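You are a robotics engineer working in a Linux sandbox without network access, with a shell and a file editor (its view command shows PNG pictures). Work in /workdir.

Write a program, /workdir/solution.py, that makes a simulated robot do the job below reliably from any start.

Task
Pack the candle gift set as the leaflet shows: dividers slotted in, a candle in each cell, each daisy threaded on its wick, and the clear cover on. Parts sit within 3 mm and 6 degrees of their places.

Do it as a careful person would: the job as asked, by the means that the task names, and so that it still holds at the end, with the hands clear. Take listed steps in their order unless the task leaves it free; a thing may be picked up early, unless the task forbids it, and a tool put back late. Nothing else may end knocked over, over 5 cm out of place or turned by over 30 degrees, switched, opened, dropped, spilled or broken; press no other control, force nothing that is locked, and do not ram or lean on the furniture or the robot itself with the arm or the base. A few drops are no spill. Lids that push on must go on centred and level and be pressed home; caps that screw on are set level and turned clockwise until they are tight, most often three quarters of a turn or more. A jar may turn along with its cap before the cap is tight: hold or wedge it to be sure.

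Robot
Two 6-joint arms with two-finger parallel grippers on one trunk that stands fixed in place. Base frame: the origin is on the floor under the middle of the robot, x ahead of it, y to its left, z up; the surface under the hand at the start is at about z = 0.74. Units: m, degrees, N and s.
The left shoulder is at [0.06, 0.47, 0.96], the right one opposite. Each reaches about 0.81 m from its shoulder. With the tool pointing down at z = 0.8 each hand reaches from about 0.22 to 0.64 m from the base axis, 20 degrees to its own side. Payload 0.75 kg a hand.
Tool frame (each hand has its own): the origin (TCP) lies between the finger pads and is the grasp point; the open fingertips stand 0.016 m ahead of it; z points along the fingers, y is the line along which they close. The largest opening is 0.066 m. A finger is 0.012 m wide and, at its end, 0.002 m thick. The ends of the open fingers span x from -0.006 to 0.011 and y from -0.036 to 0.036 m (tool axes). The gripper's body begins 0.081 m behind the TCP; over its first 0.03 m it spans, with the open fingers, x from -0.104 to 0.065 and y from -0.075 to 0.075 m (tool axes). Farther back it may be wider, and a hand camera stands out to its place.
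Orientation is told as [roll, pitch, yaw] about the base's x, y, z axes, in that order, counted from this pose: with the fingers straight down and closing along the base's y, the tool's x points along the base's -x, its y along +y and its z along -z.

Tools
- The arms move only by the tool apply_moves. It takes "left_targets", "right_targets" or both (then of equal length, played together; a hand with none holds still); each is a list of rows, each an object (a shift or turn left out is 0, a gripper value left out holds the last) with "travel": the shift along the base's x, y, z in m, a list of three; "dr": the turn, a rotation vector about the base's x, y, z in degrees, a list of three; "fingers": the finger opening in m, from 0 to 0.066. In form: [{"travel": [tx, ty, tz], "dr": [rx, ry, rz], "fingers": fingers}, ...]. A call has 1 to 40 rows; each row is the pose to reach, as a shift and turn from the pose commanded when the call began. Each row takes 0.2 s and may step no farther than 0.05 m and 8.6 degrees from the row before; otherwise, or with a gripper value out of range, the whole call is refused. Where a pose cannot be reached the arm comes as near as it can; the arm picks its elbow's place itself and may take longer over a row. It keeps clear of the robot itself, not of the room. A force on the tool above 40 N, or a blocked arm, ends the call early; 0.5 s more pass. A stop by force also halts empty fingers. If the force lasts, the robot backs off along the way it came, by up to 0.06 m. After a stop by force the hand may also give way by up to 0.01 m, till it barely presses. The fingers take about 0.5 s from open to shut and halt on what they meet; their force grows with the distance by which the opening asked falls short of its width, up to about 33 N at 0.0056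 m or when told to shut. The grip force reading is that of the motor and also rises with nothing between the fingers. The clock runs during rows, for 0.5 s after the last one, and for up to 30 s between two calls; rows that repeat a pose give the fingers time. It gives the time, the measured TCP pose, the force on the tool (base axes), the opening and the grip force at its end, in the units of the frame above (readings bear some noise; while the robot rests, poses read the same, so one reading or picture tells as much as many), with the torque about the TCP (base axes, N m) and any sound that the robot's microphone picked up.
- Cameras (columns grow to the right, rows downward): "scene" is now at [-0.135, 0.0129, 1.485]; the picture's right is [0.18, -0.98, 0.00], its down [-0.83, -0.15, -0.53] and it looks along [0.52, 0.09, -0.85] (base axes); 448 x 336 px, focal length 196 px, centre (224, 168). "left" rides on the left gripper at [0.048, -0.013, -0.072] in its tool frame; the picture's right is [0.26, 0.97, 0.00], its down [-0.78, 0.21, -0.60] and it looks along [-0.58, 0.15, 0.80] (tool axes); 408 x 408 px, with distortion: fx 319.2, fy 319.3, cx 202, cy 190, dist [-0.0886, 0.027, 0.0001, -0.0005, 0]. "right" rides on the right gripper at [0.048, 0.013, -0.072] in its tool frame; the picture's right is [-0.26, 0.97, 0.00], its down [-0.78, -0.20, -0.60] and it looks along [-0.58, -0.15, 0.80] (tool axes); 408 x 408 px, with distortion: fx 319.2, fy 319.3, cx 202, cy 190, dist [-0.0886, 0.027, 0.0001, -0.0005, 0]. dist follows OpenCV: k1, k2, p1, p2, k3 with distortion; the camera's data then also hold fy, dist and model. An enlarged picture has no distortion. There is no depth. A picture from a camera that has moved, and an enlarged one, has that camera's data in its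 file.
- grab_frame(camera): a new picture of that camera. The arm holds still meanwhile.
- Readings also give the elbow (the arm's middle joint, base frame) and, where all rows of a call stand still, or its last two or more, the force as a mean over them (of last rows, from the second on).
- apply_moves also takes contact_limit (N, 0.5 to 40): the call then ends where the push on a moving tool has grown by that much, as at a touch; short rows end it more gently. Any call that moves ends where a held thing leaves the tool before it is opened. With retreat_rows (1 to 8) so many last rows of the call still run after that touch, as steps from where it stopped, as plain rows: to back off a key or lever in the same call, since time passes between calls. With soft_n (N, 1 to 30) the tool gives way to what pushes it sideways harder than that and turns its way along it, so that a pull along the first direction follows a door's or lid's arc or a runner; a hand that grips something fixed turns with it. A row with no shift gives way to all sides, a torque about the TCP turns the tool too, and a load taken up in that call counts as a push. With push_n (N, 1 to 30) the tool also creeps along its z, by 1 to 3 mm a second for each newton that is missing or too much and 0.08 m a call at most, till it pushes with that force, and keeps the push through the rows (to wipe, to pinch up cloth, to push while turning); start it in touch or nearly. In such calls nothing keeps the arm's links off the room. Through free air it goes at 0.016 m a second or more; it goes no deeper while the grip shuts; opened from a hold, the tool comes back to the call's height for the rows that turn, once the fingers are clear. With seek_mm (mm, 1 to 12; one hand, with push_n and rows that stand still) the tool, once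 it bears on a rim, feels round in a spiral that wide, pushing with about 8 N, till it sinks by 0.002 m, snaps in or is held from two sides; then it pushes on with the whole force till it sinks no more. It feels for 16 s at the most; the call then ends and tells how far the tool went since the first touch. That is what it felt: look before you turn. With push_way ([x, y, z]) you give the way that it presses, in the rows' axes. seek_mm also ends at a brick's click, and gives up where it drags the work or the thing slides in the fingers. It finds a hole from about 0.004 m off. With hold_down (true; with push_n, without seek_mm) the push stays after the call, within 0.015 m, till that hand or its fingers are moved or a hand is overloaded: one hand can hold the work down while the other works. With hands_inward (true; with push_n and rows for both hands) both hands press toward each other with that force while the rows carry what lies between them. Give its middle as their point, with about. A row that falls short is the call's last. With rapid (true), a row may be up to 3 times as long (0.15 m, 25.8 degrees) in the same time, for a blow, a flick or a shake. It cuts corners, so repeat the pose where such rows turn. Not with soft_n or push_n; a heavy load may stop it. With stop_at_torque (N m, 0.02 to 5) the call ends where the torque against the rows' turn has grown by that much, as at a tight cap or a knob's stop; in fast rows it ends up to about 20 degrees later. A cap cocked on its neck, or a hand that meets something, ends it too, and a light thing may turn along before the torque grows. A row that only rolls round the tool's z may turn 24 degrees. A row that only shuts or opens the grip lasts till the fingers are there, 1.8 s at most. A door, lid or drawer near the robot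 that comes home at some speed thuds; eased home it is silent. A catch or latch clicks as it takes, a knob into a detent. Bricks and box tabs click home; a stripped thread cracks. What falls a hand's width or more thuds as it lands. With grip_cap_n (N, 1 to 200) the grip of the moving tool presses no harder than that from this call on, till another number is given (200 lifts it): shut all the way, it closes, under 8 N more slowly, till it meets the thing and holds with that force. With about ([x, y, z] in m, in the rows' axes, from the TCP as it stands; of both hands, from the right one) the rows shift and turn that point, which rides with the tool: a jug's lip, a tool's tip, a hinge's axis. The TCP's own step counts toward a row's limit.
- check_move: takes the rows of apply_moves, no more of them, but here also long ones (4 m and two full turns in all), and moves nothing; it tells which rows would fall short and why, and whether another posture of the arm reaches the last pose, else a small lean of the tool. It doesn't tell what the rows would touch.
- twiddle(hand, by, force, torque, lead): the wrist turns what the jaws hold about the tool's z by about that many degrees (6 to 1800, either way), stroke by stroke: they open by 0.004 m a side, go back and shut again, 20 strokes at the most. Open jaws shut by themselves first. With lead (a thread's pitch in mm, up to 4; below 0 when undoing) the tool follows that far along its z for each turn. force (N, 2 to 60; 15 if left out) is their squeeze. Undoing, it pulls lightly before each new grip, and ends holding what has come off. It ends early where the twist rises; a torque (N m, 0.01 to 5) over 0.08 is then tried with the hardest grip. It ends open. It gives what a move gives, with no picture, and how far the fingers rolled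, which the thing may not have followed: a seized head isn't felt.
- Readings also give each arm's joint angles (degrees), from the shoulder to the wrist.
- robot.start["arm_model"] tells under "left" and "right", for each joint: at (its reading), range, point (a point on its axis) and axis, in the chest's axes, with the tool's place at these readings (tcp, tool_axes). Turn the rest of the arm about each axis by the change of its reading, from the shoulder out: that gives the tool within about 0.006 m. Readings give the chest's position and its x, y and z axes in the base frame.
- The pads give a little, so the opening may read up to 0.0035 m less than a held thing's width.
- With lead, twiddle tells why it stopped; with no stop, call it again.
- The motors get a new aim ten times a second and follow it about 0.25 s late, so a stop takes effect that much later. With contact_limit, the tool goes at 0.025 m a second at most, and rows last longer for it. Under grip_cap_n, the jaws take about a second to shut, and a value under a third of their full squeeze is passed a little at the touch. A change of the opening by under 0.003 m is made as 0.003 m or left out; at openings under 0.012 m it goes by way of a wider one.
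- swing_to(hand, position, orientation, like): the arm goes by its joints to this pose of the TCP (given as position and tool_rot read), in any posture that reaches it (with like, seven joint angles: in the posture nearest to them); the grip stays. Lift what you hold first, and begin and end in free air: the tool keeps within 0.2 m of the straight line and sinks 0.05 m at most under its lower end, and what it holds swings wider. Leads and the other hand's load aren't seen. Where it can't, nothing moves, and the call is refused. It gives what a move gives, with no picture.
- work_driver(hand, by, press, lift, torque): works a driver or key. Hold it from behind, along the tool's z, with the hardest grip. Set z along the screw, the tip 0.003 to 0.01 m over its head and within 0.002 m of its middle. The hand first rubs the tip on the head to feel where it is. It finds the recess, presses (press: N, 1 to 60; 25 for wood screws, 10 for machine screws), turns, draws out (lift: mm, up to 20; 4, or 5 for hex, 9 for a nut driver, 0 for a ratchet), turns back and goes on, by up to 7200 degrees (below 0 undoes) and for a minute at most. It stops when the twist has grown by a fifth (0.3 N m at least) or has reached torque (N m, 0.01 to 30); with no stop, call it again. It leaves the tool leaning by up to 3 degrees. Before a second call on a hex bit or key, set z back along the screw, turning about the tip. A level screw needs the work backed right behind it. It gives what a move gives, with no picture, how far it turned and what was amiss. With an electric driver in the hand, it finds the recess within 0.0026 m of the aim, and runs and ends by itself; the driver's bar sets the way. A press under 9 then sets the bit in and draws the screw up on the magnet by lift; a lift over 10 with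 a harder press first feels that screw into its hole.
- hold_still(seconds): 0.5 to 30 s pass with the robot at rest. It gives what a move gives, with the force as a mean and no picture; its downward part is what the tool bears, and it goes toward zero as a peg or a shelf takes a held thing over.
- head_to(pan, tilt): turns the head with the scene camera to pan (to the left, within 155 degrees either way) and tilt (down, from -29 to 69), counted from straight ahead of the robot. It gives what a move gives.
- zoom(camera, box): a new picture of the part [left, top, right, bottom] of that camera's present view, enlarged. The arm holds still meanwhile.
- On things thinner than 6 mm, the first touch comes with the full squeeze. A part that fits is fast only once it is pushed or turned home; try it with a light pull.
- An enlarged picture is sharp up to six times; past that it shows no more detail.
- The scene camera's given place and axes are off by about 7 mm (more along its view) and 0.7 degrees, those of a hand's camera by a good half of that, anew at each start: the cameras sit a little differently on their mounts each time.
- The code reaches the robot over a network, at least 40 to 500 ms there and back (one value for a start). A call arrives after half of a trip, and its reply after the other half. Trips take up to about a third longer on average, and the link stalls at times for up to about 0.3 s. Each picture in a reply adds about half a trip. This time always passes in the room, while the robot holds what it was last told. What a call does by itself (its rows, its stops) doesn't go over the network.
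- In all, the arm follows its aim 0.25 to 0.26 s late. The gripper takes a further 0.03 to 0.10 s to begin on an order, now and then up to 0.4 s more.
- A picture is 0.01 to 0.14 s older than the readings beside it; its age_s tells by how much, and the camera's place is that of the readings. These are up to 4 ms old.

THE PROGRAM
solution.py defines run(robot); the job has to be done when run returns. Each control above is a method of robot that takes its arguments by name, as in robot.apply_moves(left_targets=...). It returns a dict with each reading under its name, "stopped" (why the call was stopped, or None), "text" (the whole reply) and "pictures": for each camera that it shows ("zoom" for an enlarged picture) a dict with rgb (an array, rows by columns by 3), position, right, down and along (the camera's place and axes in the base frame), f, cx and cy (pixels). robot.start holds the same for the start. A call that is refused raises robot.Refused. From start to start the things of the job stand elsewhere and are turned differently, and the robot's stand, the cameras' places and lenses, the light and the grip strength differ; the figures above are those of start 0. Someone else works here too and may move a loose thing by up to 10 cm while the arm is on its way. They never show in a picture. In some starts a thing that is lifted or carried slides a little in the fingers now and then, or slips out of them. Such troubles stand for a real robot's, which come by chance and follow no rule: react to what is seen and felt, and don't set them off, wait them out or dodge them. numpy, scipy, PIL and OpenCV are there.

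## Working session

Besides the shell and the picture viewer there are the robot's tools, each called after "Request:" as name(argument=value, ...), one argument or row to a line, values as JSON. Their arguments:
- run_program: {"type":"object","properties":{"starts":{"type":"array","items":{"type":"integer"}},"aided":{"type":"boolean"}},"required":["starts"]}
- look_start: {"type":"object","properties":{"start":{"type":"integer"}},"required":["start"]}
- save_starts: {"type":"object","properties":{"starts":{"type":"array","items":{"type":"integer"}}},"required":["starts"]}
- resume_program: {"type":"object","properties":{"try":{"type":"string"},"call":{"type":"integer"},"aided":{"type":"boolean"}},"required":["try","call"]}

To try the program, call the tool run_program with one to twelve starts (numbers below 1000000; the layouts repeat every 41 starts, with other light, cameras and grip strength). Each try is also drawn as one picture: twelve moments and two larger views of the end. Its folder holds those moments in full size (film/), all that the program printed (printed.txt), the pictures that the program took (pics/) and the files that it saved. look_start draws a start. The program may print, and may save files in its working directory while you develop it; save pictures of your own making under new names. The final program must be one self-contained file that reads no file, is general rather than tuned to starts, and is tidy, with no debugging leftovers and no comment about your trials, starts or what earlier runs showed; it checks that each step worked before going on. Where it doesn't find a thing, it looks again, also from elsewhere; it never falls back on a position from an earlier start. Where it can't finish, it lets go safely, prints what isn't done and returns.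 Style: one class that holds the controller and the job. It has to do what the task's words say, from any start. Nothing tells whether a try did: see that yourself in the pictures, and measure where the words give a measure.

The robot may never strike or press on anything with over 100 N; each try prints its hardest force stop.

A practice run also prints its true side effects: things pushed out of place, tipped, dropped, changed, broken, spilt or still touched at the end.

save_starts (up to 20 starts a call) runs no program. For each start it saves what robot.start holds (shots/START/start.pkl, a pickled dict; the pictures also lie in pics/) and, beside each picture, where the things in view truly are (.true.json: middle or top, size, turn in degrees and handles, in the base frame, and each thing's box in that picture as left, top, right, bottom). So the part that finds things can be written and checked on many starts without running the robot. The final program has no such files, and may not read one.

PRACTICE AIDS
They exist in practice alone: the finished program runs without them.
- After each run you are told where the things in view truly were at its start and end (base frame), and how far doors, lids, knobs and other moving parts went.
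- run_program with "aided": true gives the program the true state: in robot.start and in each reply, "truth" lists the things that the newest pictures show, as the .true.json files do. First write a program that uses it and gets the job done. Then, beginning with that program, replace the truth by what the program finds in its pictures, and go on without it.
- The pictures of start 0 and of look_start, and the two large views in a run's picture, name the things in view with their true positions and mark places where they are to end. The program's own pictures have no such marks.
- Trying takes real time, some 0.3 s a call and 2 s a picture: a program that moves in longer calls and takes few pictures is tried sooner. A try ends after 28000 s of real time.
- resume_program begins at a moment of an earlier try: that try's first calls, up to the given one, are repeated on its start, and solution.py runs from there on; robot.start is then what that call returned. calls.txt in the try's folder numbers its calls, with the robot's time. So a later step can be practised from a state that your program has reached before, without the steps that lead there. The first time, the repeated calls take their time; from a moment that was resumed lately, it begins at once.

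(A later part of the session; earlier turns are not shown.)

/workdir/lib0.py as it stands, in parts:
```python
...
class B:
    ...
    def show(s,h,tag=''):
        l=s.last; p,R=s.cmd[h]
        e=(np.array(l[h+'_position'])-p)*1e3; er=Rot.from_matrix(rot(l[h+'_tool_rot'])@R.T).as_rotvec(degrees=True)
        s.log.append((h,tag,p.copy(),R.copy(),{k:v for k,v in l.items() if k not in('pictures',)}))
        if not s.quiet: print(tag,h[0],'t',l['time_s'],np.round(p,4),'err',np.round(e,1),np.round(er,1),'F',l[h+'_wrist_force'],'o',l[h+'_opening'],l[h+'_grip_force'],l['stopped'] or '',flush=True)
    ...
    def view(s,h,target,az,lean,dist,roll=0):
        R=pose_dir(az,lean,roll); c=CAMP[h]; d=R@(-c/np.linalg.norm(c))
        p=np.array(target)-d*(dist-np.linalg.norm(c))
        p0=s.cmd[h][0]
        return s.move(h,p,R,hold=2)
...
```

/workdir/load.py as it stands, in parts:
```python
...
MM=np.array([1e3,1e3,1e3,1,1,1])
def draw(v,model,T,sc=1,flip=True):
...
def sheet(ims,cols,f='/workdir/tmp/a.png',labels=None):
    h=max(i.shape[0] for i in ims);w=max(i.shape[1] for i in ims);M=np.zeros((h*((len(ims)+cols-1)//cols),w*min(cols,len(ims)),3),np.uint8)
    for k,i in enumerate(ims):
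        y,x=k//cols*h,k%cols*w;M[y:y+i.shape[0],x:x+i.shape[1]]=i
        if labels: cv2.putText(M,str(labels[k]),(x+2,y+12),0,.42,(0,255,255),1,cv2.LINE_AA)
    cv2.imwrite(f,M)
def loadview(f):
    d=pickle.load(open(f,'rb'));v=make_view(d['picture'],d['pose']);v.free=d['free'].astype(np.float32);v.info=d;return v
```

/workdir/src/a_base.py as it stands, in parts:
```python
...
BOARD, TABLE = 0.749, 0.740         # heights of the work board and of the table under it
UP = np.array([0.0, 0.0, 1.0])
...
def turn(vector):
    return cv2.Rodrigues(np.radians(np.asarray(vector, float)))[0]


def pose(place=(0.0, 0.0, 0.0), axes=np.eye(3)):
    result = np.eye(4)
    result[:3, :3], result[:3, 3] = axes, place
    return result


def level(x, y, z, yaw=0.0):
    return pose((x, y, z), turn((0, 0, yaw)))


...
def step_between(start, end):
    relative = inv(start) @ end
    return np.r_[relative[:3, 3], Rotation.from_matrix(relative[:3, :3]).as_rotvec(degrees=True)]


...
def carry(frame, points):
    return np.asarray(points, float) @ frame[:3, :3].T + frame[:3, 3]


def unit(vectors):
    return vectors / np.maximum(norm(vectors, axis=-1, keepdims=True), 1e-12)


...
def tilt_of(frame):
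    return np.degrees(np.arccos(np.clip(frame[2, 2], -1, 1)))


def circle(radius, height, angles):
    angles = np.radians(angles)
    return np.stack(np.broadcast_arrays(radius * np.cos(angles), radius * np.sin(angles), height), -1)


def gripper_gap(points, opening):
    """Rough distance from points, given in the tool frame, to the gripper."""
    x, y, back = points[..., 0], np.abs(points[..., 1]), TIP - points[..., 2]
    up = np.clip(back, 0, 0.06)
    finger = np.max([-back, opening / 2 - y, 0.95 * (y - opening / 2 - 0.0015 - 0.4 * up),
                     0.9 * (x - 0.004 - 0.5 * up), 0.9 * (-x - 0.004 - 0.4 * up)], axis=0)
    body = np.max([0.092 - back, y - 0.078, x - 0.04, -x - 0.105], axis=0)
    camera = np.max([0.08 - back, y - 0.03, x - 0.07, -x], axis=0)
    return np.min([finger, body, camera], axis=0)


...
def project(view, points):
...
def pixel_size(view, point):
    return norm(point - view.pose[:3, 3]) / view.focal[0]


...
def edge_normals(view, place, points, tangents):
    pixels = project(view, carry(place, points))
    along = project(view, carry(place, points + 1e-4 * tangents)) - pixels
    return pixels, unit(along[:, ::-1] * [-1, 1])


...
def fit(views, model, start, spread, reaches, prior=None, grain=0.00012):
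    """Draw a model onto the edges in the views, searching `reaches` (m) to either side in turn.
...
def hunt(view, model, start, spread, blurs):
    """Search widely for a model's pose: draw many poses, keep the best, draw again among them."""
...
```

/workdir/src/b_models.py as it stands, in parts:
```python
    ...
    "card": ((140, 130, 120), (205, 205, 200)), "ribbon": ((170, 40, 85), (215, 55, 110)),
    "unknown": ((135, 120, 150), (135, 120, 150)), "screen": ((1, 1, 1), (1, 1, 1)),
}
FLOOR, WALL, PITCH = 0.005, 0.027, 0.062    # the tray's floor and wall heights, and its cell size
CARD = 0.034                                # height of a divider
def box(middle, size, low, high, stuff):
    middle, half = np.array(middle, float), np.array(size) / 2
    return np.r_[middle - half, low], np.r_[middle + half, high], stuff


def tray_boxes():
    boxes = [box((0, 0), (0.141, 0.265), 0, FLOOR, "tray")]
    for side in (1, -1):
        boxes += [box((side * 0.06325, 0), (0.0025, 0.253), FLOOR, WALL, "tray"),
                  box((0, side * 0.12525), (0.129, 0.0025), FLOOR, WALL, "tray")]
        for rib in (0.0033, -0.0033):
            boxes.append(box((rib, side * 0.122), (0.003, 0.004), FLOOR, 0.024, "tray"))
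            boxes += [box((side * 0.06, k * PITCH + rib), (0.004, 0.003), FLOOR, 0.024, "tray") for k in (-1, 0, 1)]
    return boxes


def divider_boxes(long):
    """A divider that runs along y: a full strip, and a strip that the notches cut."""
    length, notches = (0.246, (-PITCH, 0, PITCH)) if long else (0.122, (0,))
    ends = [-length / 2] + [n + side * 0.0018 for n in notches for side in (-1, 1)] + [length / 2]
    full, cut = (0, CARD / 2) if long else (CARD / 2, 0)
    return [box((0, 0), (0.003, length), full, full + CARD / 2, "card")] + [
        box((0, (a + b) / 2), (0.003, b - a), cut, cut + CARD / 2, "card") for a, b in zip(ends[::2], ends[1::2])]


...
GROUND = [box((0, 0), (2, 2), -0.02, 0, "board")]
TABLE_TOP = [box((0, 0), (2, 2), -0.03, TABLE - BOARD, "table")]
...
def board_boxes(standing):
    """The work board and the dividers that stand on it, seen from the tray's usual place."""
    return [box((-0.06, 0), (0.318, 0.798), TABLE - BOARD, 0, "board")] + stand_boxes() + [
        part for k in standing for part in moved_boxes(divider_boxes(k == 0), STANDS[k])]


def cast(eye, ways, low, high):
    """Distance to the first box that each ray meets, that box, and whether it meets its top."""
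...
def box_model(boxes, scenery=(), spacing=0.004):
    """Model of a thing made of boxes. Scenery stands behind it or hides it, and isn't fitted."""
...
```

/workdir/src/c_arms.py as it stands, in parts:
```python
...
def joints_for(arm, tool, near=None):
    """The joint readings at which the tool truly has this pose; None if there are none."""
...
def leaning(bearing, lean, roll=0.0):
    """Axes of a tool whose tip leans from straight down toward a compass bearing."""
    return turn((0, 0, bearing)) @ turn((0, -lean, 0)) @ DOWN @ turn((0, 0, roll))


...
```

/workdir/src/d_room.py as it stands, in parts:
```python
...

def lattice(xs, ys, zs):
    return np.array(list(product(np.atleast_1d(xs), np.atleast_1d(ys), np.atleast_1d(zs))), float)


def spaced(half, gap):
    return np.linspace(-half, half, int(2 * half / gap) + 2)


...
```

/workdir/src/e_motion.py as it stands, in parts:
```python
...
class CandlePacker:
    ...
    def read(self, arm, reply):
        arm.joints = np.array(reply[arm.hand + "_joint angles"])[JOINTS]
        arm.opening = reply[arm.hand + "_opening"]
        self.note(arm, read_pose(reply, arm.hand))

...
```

View /workdir/tmp/a.png

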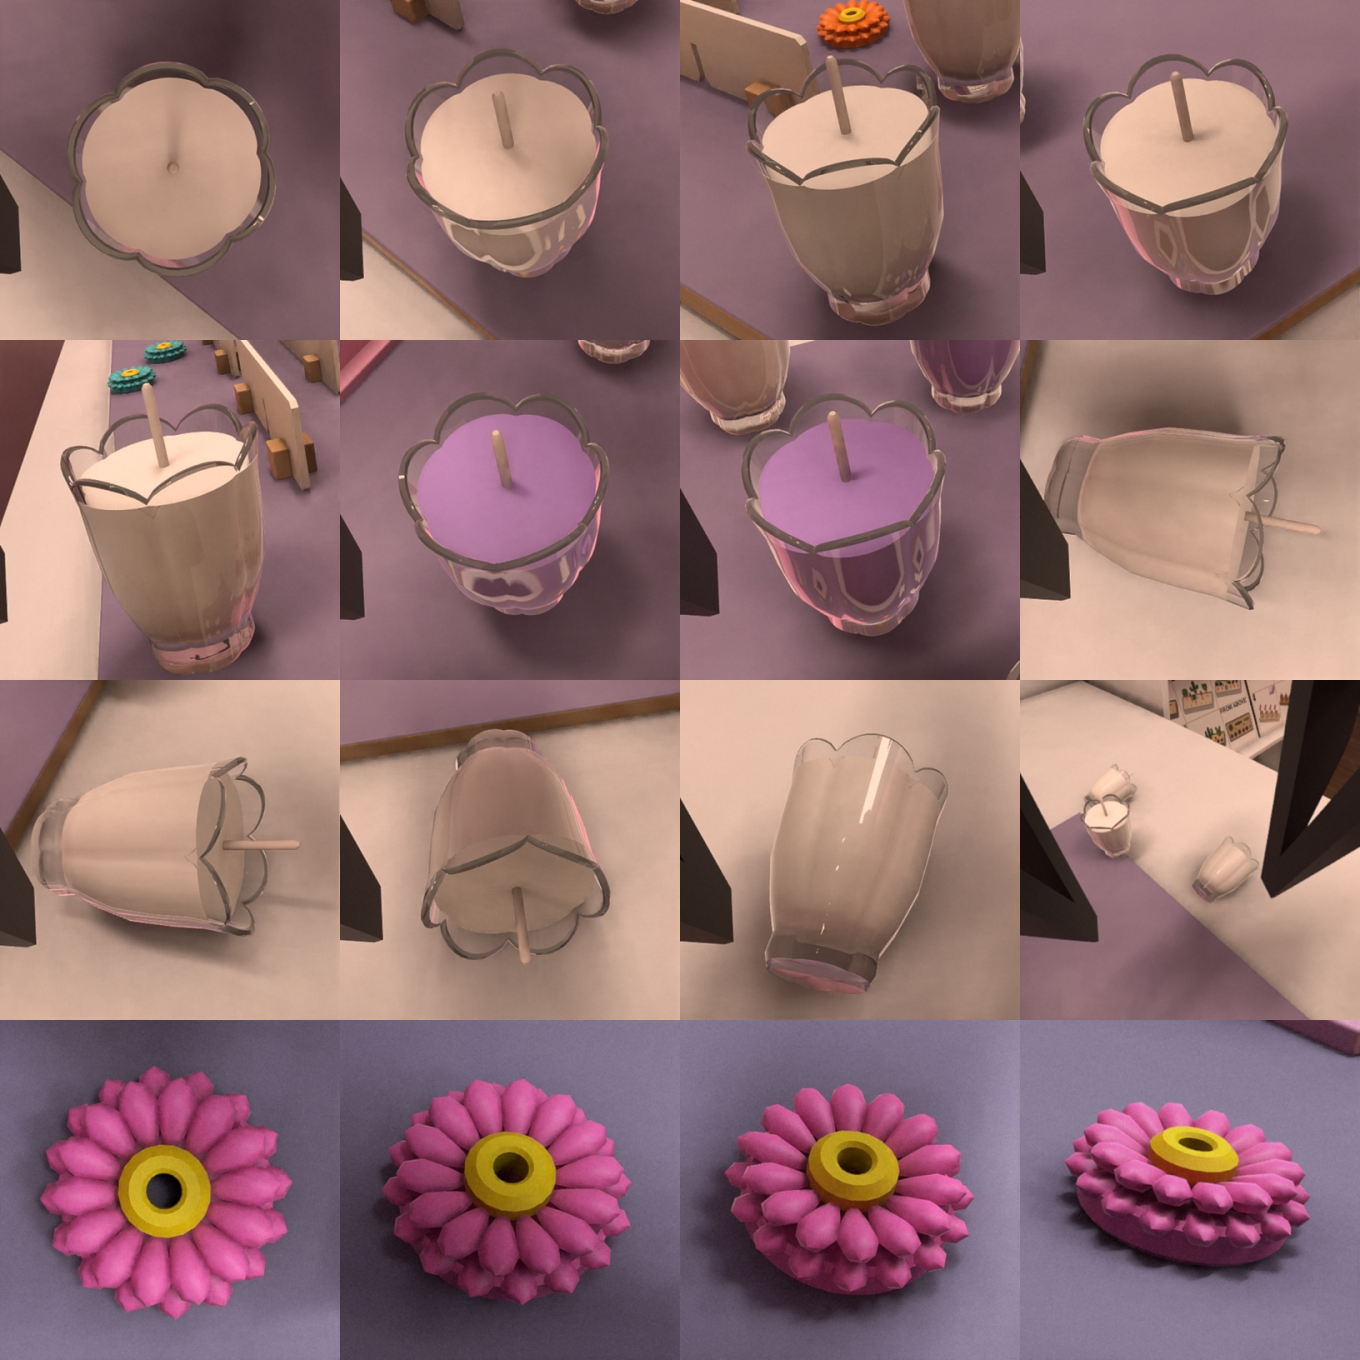

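```bash
cd /workdir; cat >> src/b_models.py <<'E'


RING = np.arange(2.5, 360, 5)
OUT, ALONG = circle(1, 0, RING), circle(1, 0, RING + 90)
WAX, WICK = 0.0491, 0.0691          # heights of a candle's wax and of its wick's tip
GLASS = (0, 0.007, 0.014, 0.021, 0.032, 0.047), (0.0123, 0.0128, 0.0168, 0.0193, 0.0205, 0.021)    # heights, radii
LID = 0.082                         # height of the cover's top
DARKER = -np.ones(3)
TINTS = {   # how each colour stands out from what is around it
    "ivory": (0.3, 1, 0.3), "lilac": (0, -1, 1), "ribbon": (0.35, -1, -0.55),
    "orange": (0.8, 0, -1), "pink": (1, -1, 0), "teal": (-1, 0.6, 0.3),
}


def facing(view, place, parts):
    """A model's edges out of parts: points, tangents, a way across, the change of colour that way, which show."""
    points, tangents, across, change = (
        np.vstack([np.broadcast_to(part[k], part[0].shape)[np.broadcast_to(part[4], len(part[0]))] for part in parts])
        for k in range(4))
    if not len(points):
        return points, tangents, change
    pixels, normals = edge_normals(view, place, points, tangents)
    side = ((project(view, carry(place, points + 1e-4 * across)) - pixels) * normals).sum(1)
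    clear = np.abs(side) * pixel_size(view, place[:3, 3]) > 2e-5
    return points[clear], tangents[clear], (np.sign(side)[:, None] * change)[clear]


def lobed(radius, swell, height, rise):
    """Points and tangents of a curve that follows a candle's six lobes."""
    def curve(angles):
        lobe = np.abs(np.cos(np.radians(3 * angles)))
        return circle(radius + swell * lobe ** 0.53, height + rise * lobe ** 0.6, angles)
    return curve(RING), unit(curve(RING + 0.5) - curve(RING - 0.5))


def candle_model(colour):
    wax, outer, inner = lobed(0.01866, 0.00133, WAX, 0), *(lobed(r, 0.00187, 0.0492, 0.00587) for r in (0.02084, 0.01896))
    heights = np.linspace(0.002, 0.046, 23)[:, None]

    def model(view, place):
        eye = carry(inv(place), view.pose[:3, 3])
        way, side = unit(eye - WAX * UP), unit(np.cross(UP, eye))
        near, above = OUT @ way, way[2] > 0.15
        gap = norm(np.cross(wax[0][:, None] - inner[0], way), axis=2).min(1)
        parts = [(*wax, -OUT, TINTS[colour], above & (near < 0) & (gap > 0.0012)),
                 (*outer, -OUT, DARKER, above | (near > 0.2)), (*inner, OUT, DARKER, above)]
        stem = np.linspace(WAX + 0.002, WICK - 0.002, 8)[:, None] * UP
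        on_wax = above & ((stem[:, 2] - WAX) * norm(way[:2]) < 0.018 * way[2])
        parts += [(stem + 0.00123 * k * side, UP, -k * side, (-0.3, -0.3, -1), on_wax) for k in (1, -1)]
        if tilt_of(place) > 30 and way[2] < 0.75:
            profile = [heights * UP + np.interp(heights, *GLASS) * k * side for k in (1, -1)]
            parts += [(edge, unit(np.gradient(edge, axis=0)), -k * side, DARKER, True) for edge, k in zip(profile, (1, -1))]
            parts += [(circle(0.0123, 0, RING), ALONG, UP, DARKER, (near * way[2] > 0) & (RING % 10 < 5)),
                      (circle(0.0128, 0.007, RING), ALONG, -UP, DARKER, (near > 0.2) & (RING % 10 < 5))]
        return facing(view, place, parts)

    return model


def daisy_model(colour):
    hub = {"orange": (0, 1, -0.3), "pink": (0.2, 1, -1), "teal": (1, 0.2, -1)}[colour]

    def model(view, place):
        near = OUT @ unit(carry(inv(place), view.pose[:3, 3]))
        return facing(view, place, [(circle(0.00202, 0.009, RING), ALONG, OUT, (1, 1, 0.2), RING % 10 < 5),
                                    (circle(0.00511, 0.00833, RING), ALONG, -OUT, hub, near < 0.1),
                                    (circle(0.00511, 0.0067, RING), ALONG, -OUT, hub, near > 0.3)])

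    return model


def cover_model(view, place):
    """The ribbon that runs round the cover, and the two loops of its bow."""
    eye, parts = carry(inv(place), view.pose[:3, 3]), []
    for x, y in product((1, -1), repeat=2):
        for a, b, count in (((14, 7, 82), (69.1, 7, 82), 18), ((69.1, 7, 82), (69.1, 7, 3), 20)):
            a, b = 1e-3 * np.array((a, b)) * (x, y, 1)
            points = np.linspace(a, b, count + 2)[1:-1]
            shown = cast(eye, unit(points - eye), *BOW)[0] > 1
            parts.append((points, unit(b - a), (0, -y, 0), TINTS["ribbon"], shown))
        loop = lattice(x * 0.008, y * np.linspace(0.016, 0.036, 8), LID + (0.003 if x * eye[0] > 0.008 else 0.011))
        parts.append((loop, (0, 1, 0), (-x, 0, 0), TINTS["ribbon"], norm(eye) > 0.3))
    return facing(view, place, parts)


BOW = np.array([[(-0.011, -0.01, LID), (-0.008, -0.041, LID)], [(0.011, 0.01, 0.101), (0.008, 0.041, 0.095)]])
E
python3 - <<'E'
import re
a=open('/workdir/src/a_base.py').read();d=open('/workdir/src/d_room.py').read()
blk=d[d.index('def lattice'):d.index('def spaced')]
d=d.replace(blk,'');a=a.replace('def gripper_gap',blk+'def gripper_gap')
open('/workdir/src/a_base.py','w').write(a);open('/workdir/src/d_room.py','w').write(d)
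E
cat > tmp/s3.py <<'E'
exec(open('/workdir/load.py').read())
ims=[];lab=[]
def go(f,model,T,sp,hb=(.004,.002,.001,.0005),fr=(.0012,.0006,.0004)):
    v=loadview(glob.glob(f)[0]);t=time.time();sp=np.array(sp)
    H=hunt(v,model,T,sp,hb);t1=time.time();r=fit([v],model,H,sp,fr,T,grain=.00008)
    print(f[-8:],step_between(T,r.pose)*MM,'%.2f'%r.share,r.count,'%.2f %.2f'%(t1-t,time.time()-t1));ims.append(cv2.resize(draw(v,model,r.pose),(340,340),interpolation=cv2.INTER_AREA));lab.append('%.2f'%r.share);return r
b=loadview('runs/020_start3/v024_right_candle.pkl').info['board'][:3,3]-(.513,.13,BOARD)
for k in range(24,29): go(f'runs/020_start3/v0{k}*',candle_model('ivory'),level(.32+b[0],-.153+b[1],BOARD),(.005,.005,.002,.01,.01,20))
for k in (29,30): go(f'runs/020_start3/v0{k}*',candle_model('lilac'),level(.486+b[0],-.089+b[1],BOARD),(.005,.005,.002,.01,.01,20))
R=turn((0,0,10))@turn((80,0,0));TL=pose(np.array([.428,-.324,.759])+b-R[:,2]*.0345,R)
for k in (31,32,33,34): go(f'runs/020_start3/v0{k}*',candle_model('ivory'),TL,(.005,.002,.005,3,8,20))
for k in (36,37,38,39): go(f'runs/020_start3/v0{k}*',daisy_model('pink'),level(.423+b[0],.332+b[1],BOARD),(.005,.005,.002,1,1,.01))
for k in (40,42,44,46,48): r=go(f'runs/021_start3/v0{k}*',cover_model,level(.544,.546,.745,-101.2),(.008,.008,.005,3,3,5),(.008,.004,.002,.001),(.003,.0015,.001))
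sheet(ims,5,labels=lab)
E
python3 tmp/s3.py
```

```text
t3/v024* [  0.01  -0.52  -0.77  -0.     0.   -12.84] 0.68 109 0.14 0.01
t3/v025* [  0.08  -0.69   0.21   0.    -0.   -12.82] 0.88 168 0.13 0.01
t3/v026* [ -0.    -0.62   0.02   0.    -0.   -12.86] 0.70 120 0.13 0.01
t3/v027* [ -0.3   -0.33   0.07   0.    -0.   -12.9 ] 0.83 155 0.13 0.01
t3/v028* [  0.35  -0.27  -0.01   0.    -0.   -12.84] 0.66 105 0.12 0.01
t3/v029* [-0.3  -0.25  0.66  0.   -0.   -4.07] 0.85 160 0.13 0.01
t3/v030* [-0.2  -0.09  0.61  0.   -0.   -4.06] 0.77 144 0.13 0.01
t3/v031* [ 4.66  1.31  0.55 -1.02  5.7  -0.43] 0.18 16 0.09 0.01
t3/v032* [-0.61 -2.52 -0.26 -2.02 -3.55 -3.62] 0.17 36 0.13 0.01
t3/v033* [  6.17  -0.79   0.08   0.86 -10.03 -15.16] 0.50 125 0.16 0.01
t3/v034* [ 1.7   1.26 -1.84 -0.55 -4.42 -3.28] 0.15 16 0.11 0.01
t3/v036* [ 0.02 -0.25 -0.03 -0.48 -0.05 -0.  ] 1.00 108 0.15 0.01
t3/v037* [-0.71  0.16  0.79  0.14  0.21  0.  ] 0.97 95 0.15 0.01
t3/v038* [-0.21  0.24  0.42  0.06 -0.21  0.  ] 0.93 93 0.15 0.01
t3/v039* [ 0.47 -0.05  0.3  -0.3  -0.32  0.  ] 0.74 77 0.15 0.01
t3/v040* [17.26 11.71 -1.72  7.27 -0.66 -2.75] 0.64 56 0.08 0.01
t3/v042* [ 7.42 -2.98  3.9  -0.73 -4.29 -4.14] 0.71 67 0.09 0.01
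t3/v044* [ 7.84 -0.74  0.03 -1.05 -4.23 -3.85] 0.80 82 0.10 0.01
t3/v046* [ 4.76 -1.21  1.4  -0.87 -3.39 -3.55] 0.75 91 0.09 0.01
t3/v048* [12.45 -7.1   4.12 -0.28 -3.6  -2.99] 0.96 86 0.08 0.01
```

View /workdir/tmp/a.png

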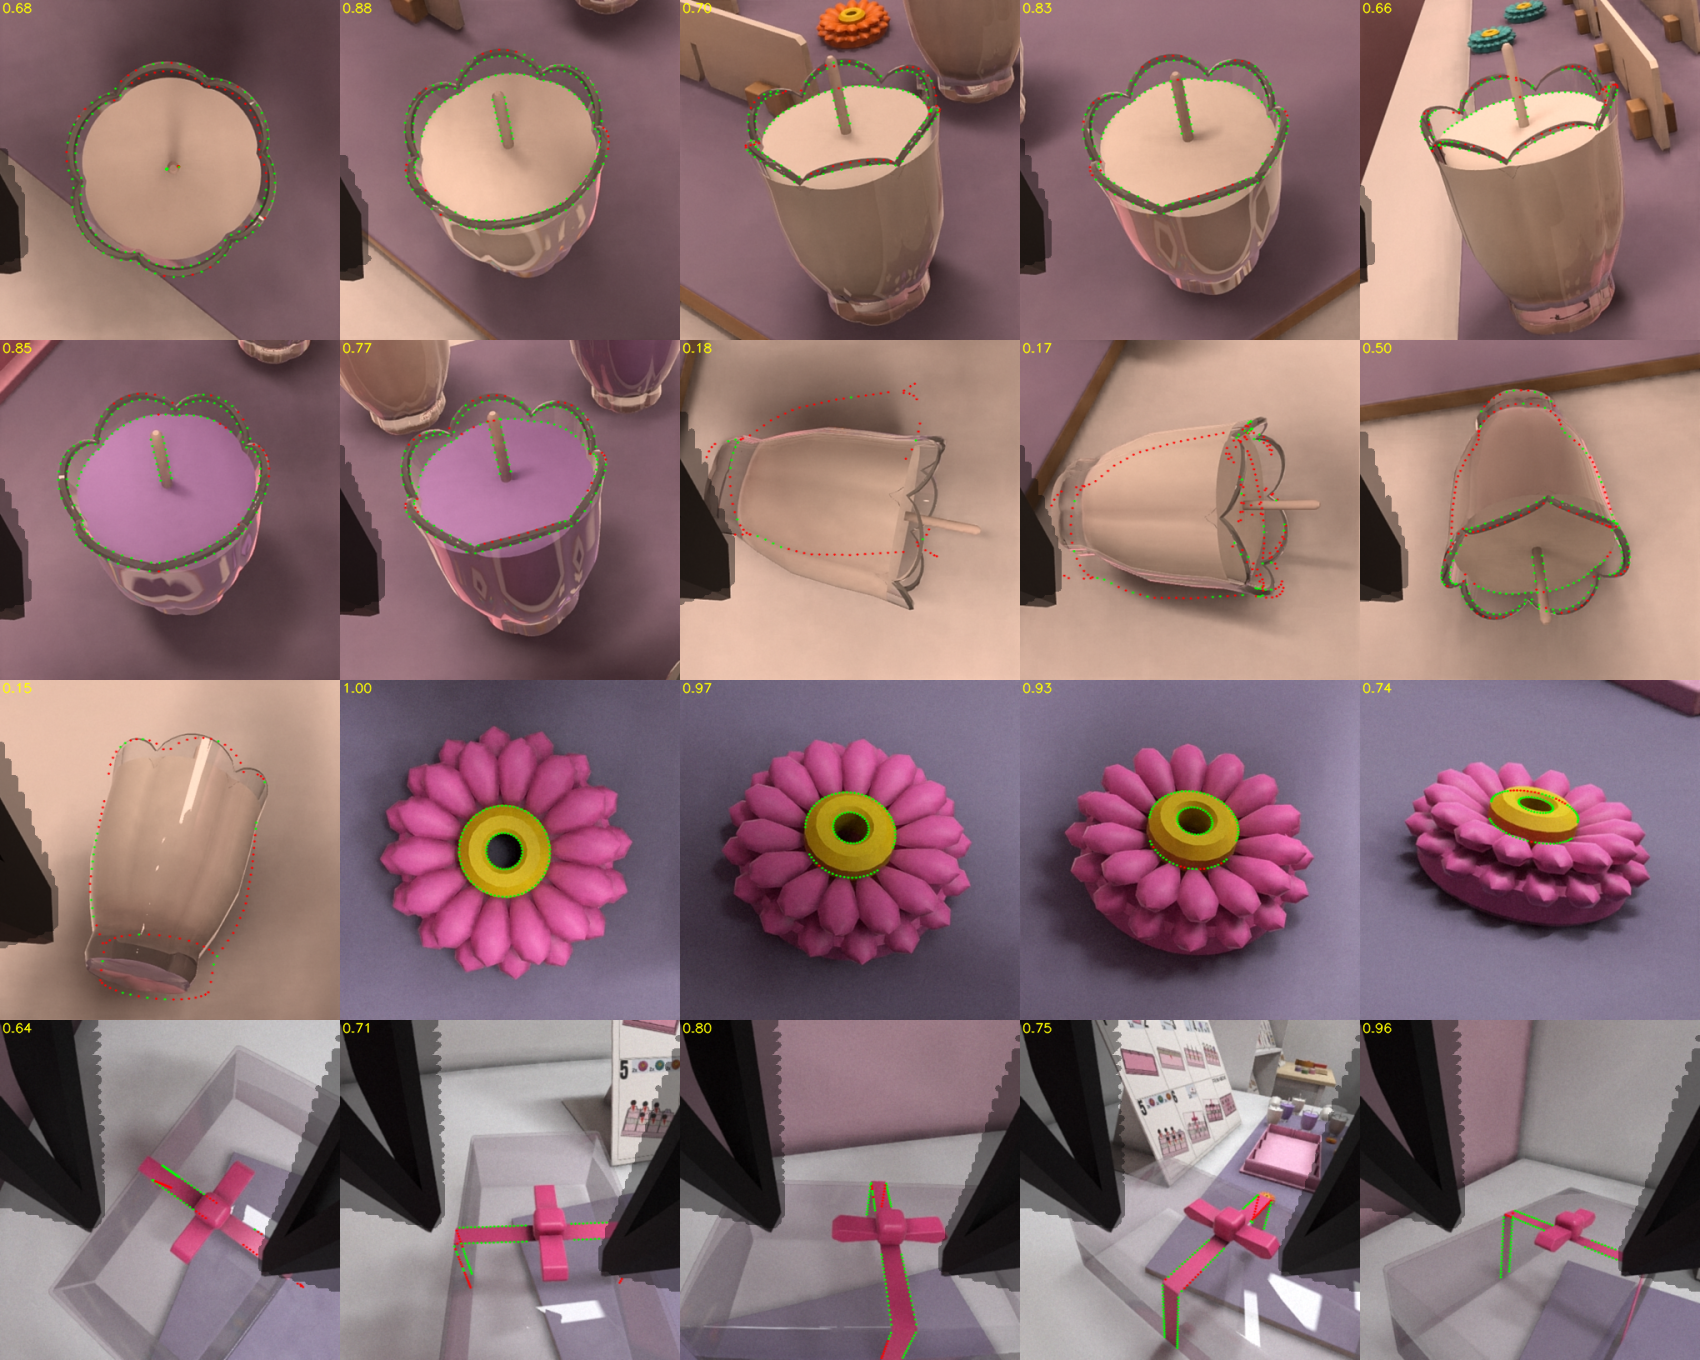

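```bash
cd /workdir; cat > tmp/s4.py <<'E'
exec(open('/workdir/load.py').read())
d=pickle.load(open('runs/019_start3/state.pk','rb'))
print(d.keys());print(d['left'].limits,d['right'].limits,d['left'].axes,d['left'].shoulder,d['left'].errors)
for t in d['things']: print(t.kind,t.colour,t.pose[:3,3]*1e3)
arm=d['left'];T=pose((.45,.1,.8),leaning(-40,20))
t=time.time()
for k in range(50): q=joints_for(arm,T)
print((time.time()-t)/50,q)
E
python3 tmp/s4.py; ls runs/005_start3; python3 - <<'E'
import pickle,cv2,numpy as np
ims=[]
for s in (3,5):
    r=pickle.load(open(f'/workdir/runs/005_start{s}/002_zscene.pkl','rb'));ims.append(cv2.resize(np.asarray(r['pictures']['zoom']['rgb'])[...,::-1],None,fx=2,fy=2,interpolation=cv2.INTER_CUBIC))
cv2.imwrite('/workdir/tmp/a.png',np.hstack(ims))
E
```

```text
dict_keys(['left', 'right', 'arms', 'head', 'head_error', 'board', 'tray', 'things', 'n'])
[[-175.  175.]
 [-104.   70.]
 [   2.  178.]
 [-175.  175.]
 [-105.  126.]
 [-175.  175.]] [[-175.  175.]
 [-104.   70.]
 [   2.  178.]
 [-175.  175.]
 [-105.  126.]
 [-175.  175.]] [[ 0.    0.   -1.  ]
 [ 0.89  0.46  0.  ]
 [ 0.89  0.46  0.  ]
 [-0.45  0.88 -0.17]
 [ 0.89  0.46 -0.  ]
 [ 0.01 -0.02  1.  ]] [0.06 0.47 0.96] [ 0.08 -0.14 -0.27 -1.2   2.13  0.56  0.01  0.02 -0.    0.    0.13 -0.31  0.    0.   -0.    0.19  0.04 -0.  ]
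long divider long [414.9  149.04 749.  ]
short divider short [373.9  304.04 749.  ]
short divider short [373.9  149.04 749.  ]
short divider short [373.9   -5.96 749.  ]
candle ivory [ 538.9  -248.96  748.5 ]
candle ivory [ 328.9  -133.96  748.5 ]
daisy teal [315.9  117.04 748.5 ]
candle ivory [ 584.01 -300.33  752.01]
daisy pink [431.9  351.04 748.5 ]
candle lilac [494.9  -69.96 748.5 ]
candle lilac [ 563.9  -128.96  748.5 ]
candle ivory [ 403.44 -310.86  753.01]
daisy pink [329.9  344.04 748.5 ]
candle ivory [586.9  -50.96 748.5 ]
daisy teal [338.9  169.04 748.5 ]
candle ivory [419.9  -95.96 748.5 ]
daisy orange [530.9  348.04 748.5 ]
0.0010151386260986329 [46.5  37.25 88.37 -3.39 32.82  9.6 ]
000_scene.pkl
001_zscene.pkl
002_zscene.pkl
003_zscene.pkl
004_zscene.pkl
005_zscene.pkl
calls.txt
film
film.png
pics
printed.txt
solution.py
```

View /workdir/tmp/a.png

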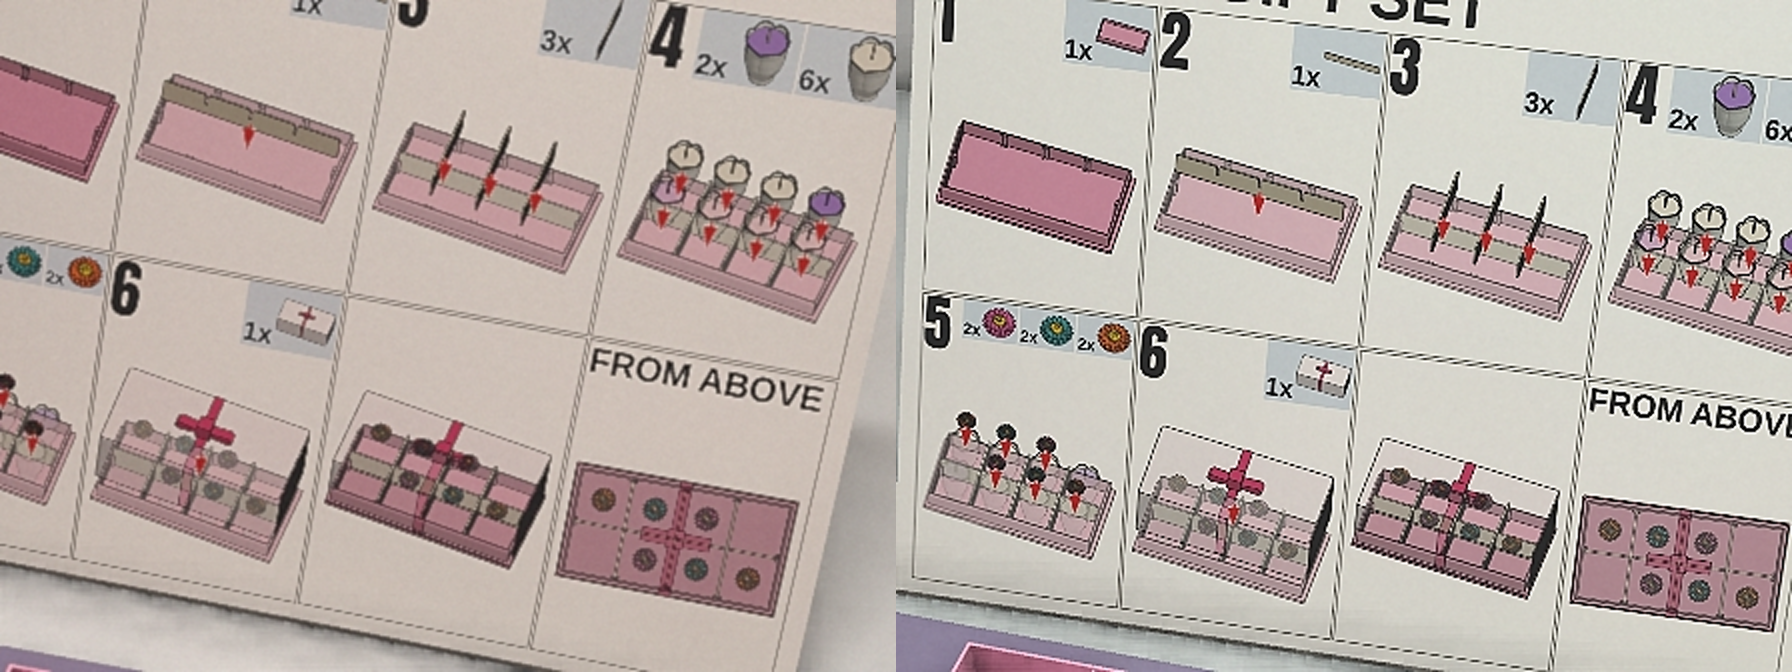

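```bash
cd /workdir; cat > tmp/s5.py <<'E'
exec(open('/workdir/load.py').read())
m=box_model(tray_boxes()+board_boxes(range(4)),TABLE_TOP);mt=box_model(tray_boxes(),GROUND)
out=[];ims=[]
for f in sorted(glob.glob('runs/019_start3/v0*_left.pkl'))[1:]+sorted(glob.glob('runs/021_start3/v*tray*.pkl')):
    v=loadview(f);B=v.info['board'];t=time.time()
    sp=np.array([.003,.003,.002,.3,.3,1])
    r=fit([v],m,hunt(v,m,B,np.array([.01,.01,.01,2,2,2]),(.008,.004,.002,.001)) if '019' in f else B,sp*(3 if '019' in f else 1),(.003,.0015,.001),B)
    r2=fit([v],mt,r.pose,sp,(.002,.001,.0007))
    print(f[-18:],'%.2f %.2f'%(r.share,r2.share),r2.count,step_between(B,r2.pose)*MM,step_between(r.pose,r2.pose)*MM)
    ims.append(draw(v,mt,r2.pose))
sheet([ims[k] for k in (1,3,5,8,9,10,11,12)],4)
E
python3 tmp/s5.py
python3 - <<'E'
p='/workdir/src/b_models.py';s=open(p).read()
old=s[s.index('def tray_boxes'):s.index('def divider_boxes')]
new='''def tray_boxes():
    """The tray: its floor, its walls, whose outer edge is bevelled, and the ribs that take the dividers."""
    boxes = [box((0, 0), (0.1412, 0.2652), 0, FLOOR, "tray")]
    for side in (1, -1):
        for inner, outer, top, stuff in ((0.0619, 0.0625, WALL, "tray"), (0.0625, 0.0633, WALL, "over bevel"),
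                                         (0.0633, 0.0646, 0.0246, "under bevel")):
            middle, thick = side * (inner + outer) / 2, outer - inner
            boxes += [box((middle, 0), (thick, 2 * (outer + PITCH)), FLOOR, top, stuff),
                      box((0, middle + side * PITCH), (2 * outer, thick), FLOOR, top, stuff)]
        for rib in (0.0033, -0.0033):
            boxes.append(box((rib, side * 0.122), (0.003, 0.004), FLOOR, 0.024, "tray"))
            boxes += [box((side * 0.06, k * PITCH + rib), (0.004, 0.003), FLOOR, 0.024, "tray") for k in (-1, 0, 1)]
    return boxes


'''
s=s.replace(old,new).replace('FLOOR, WALL, PITCH = 0.005, 0.027, 0.062    #','FLOOR, WALL, PITCH = 0.005, 0.0274, 0.062   #')
s=s.replace('''    "unknown":''','''    "over bevel": ((185, 115, 150), (215, 150, 185)), "under bevel": ((150, 80, 110), (185, 115, 150)),
    "unknown":''')
open(p,'w').write(s)
E
python3 tmp/s5.py
```

```text
art3/v007_left.pkl 0.82 0.83 393 [ -4.32 -29.37   6.7   -1.72  -1.31   0.25] [ 0.19 -0.09 -0.39 -0.03 -0.05 -0.03]
art3/v008_left.pkl 0.69 0.64 181 [-3.2   2.51  0.41  0.71  0.65  0.04] [-3.23 -0.44  1.37  0.23  0.24 -0.07]
art3/v009_left.pkl 0.76 0.88 321 [ 0.89  1.38 -0.09 -0.07  0.11 -0.07] [ 0.25 -0.16 -0.39 -0.04  0.02  0.  ]
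art3/v010_left.pkl 0.79 0.81 293 [ 0.98 -0.58 -2.11 -0.09 -0.83  0.07] [ 0.84 -0.21 -1.31 -0.1  -0.57 -0.03]
art3/v011_left.pkl 0.83 0.86 394 [ 0.75  0.13  0.24 -0.13  0.05  0.04] [ 0.29 -0.37 -0.54 -0.16  0.1   0.05]
art3/v012_left.pkl 0.85 0.81 259 [ 0.55 -0.05 -0.52  0.08  0.04  0.11] [ 0.37  0.36 -0.9   0.22  0.18  0.14]
art3/v013_left.pkl 0.77 0.75 316 [ 1.64  0.6   0.26  0.18 -0.19  0.1 ] [ 0.31 -0.04 -0.15  0.01 -0.    0.07]
art3/v014_left.pkl 0.77 0.78 307 [-2.18  1.51  2.21 -0.06  0.7  -0.05] [-2.4   0.81  2.06 -0.18  0.76 -0.2 ]
v050_left_tray.pkl 0.82 0.84 58 [ 0.92 -1.1   6.7   0.05  0.22 -0.03] [ 0.07 -0.13  1.35 -0.09 -0.01 -0.02]
v051_left_tray.pkl 0.67 0.64 87 [-0.05  0.22 -0.9   0.91 -0.43  0.07] [ 0.43 -0.09 -1.42  0.31 -0.2  -0.  ]
v052_left_tray.pkl 0.68 0.75 83 [ 0.64  4.    4.7   0.91  0.   -0.12] [ 0.08  1.1   1.06  0.44 -0.13 -0.08]
v053_left_tray.pkl 0.59 0.61 82 [ 0.13 -0.1  -0.05  0.11 -0.2  -0.14] [ 1.31  0.45 -0.84 -0.16 -0.43 -0.21]
054_left_tray2.pkl 0.96 0.90 75 [ 0.28  0.07  0.58 -0.03 -1.13 -0.05] [-0.1   0.04  1.63 -0.03 -0.27  0.01]
055_left_tray2.pkl 1.00 1.00 42 [-0.    2.3   3.94 -0.01  0.3  -0.03] [ 0.02 -0.07  0.65  0.   -0.03  0.  ]
art3/v007_left.pkl 0.77 0.77 402 [ -3.85 -29.35   6.17  -1.99  -1.49   0.12] [ 0.65 -0.21 -1.15 -0.26 -0.18 -0.16]
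art3/v008_left.pkl 0.71 0.66 280 [-0.31  2.97 -1.54  0.55  0.55  0.08] [-0.47 -0.13  0.11  0.04 -0.05 -0.1 ]
art3/v009_left.pkl 0.70 0.75 374 [ 0.9   1.63  0.27 -0.11 -0.17 -0.06] [ 0.18 -0.04 -0.41 -0.08 -0.2   0.01]
art3/v010_left.pkl 0.78 0.84 342 [ 0.03 -0.43 -0.28 -0.33 -0.15 -0.06] [ 0.3  -0.17 -0.55 -0.18 -0.09 -0.08]
art3/v011_left.pkl 0.82 0.84 499 [ 0.7   0.15  0.46 -0.13 -0.31  0.04] [ 0.25 -0.29 -0.33 -0.12 -0.18  0.07]
art3/v012_left.pkl 0.90 0.93 333 [ 0.85  0.97 -0.44 -0.45 -0.42 -0.14] [ 0.56  1.   -0.87 -0.28 -0.13 -0.12]
art3/v013_left.pkl 0.80 0.84 400 [ 2.55  0.82 -0.61 -0.08 -0.47 -0.21] [ 1.13  0.25 -0.77 -0.22 -0.29 -0.19]
art3/v014_left.pkl 0.83 0.85 396 [ 2.63 -0.21 -1.78  0.1  -0.51  0.16] [ 2.34 -0.62 -1.68  0.09 -0.49  0.11]
v050_left_tray.pkl 0.74 0.70 77 [ 0.66 -0.91  4.73 -0.17 -0.03 -0.04] [ 0.02 -0.12  0.99 -0.06 -0.03 -0.04]
v051_left_tray.pkl 0.90 0.76 123 [-0.06 -0.05  0.24  0.03 -0.08 -0.01] [ 0.1  -0.    0.01 -0.    0.01  0.05]
v052_left_tray.pkl 0.94 0.86 141 [ 0.38  0.65  1.89 -0.28 -0.18  0.05] [ 0.07  0.2   0.73 -0.14 -0.04  0.  ]
v053_left_tray.pkl 0.93 0.86 122 [ 0.2  -0.08  0.18  0.05 -0.17 -0.08] [ 0.14  0.01  0.07 -0.08 -0.22 -0.09]
054_left_tray2.pkl 0.99 0.98 96 [ 0.23  0.02 -0.1   0.07  0.12 -0.07] [-0.   -0.1  -0.1   0.04  0.07 -0.  ]
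055_left_tray2.pkl 0.73 0.76 66 [ 0.1   3.71  4.04  0.01 -0.32 -0.05] [ 0.09 -0.31  1.41  0.02 -0.17 -0.01]
```

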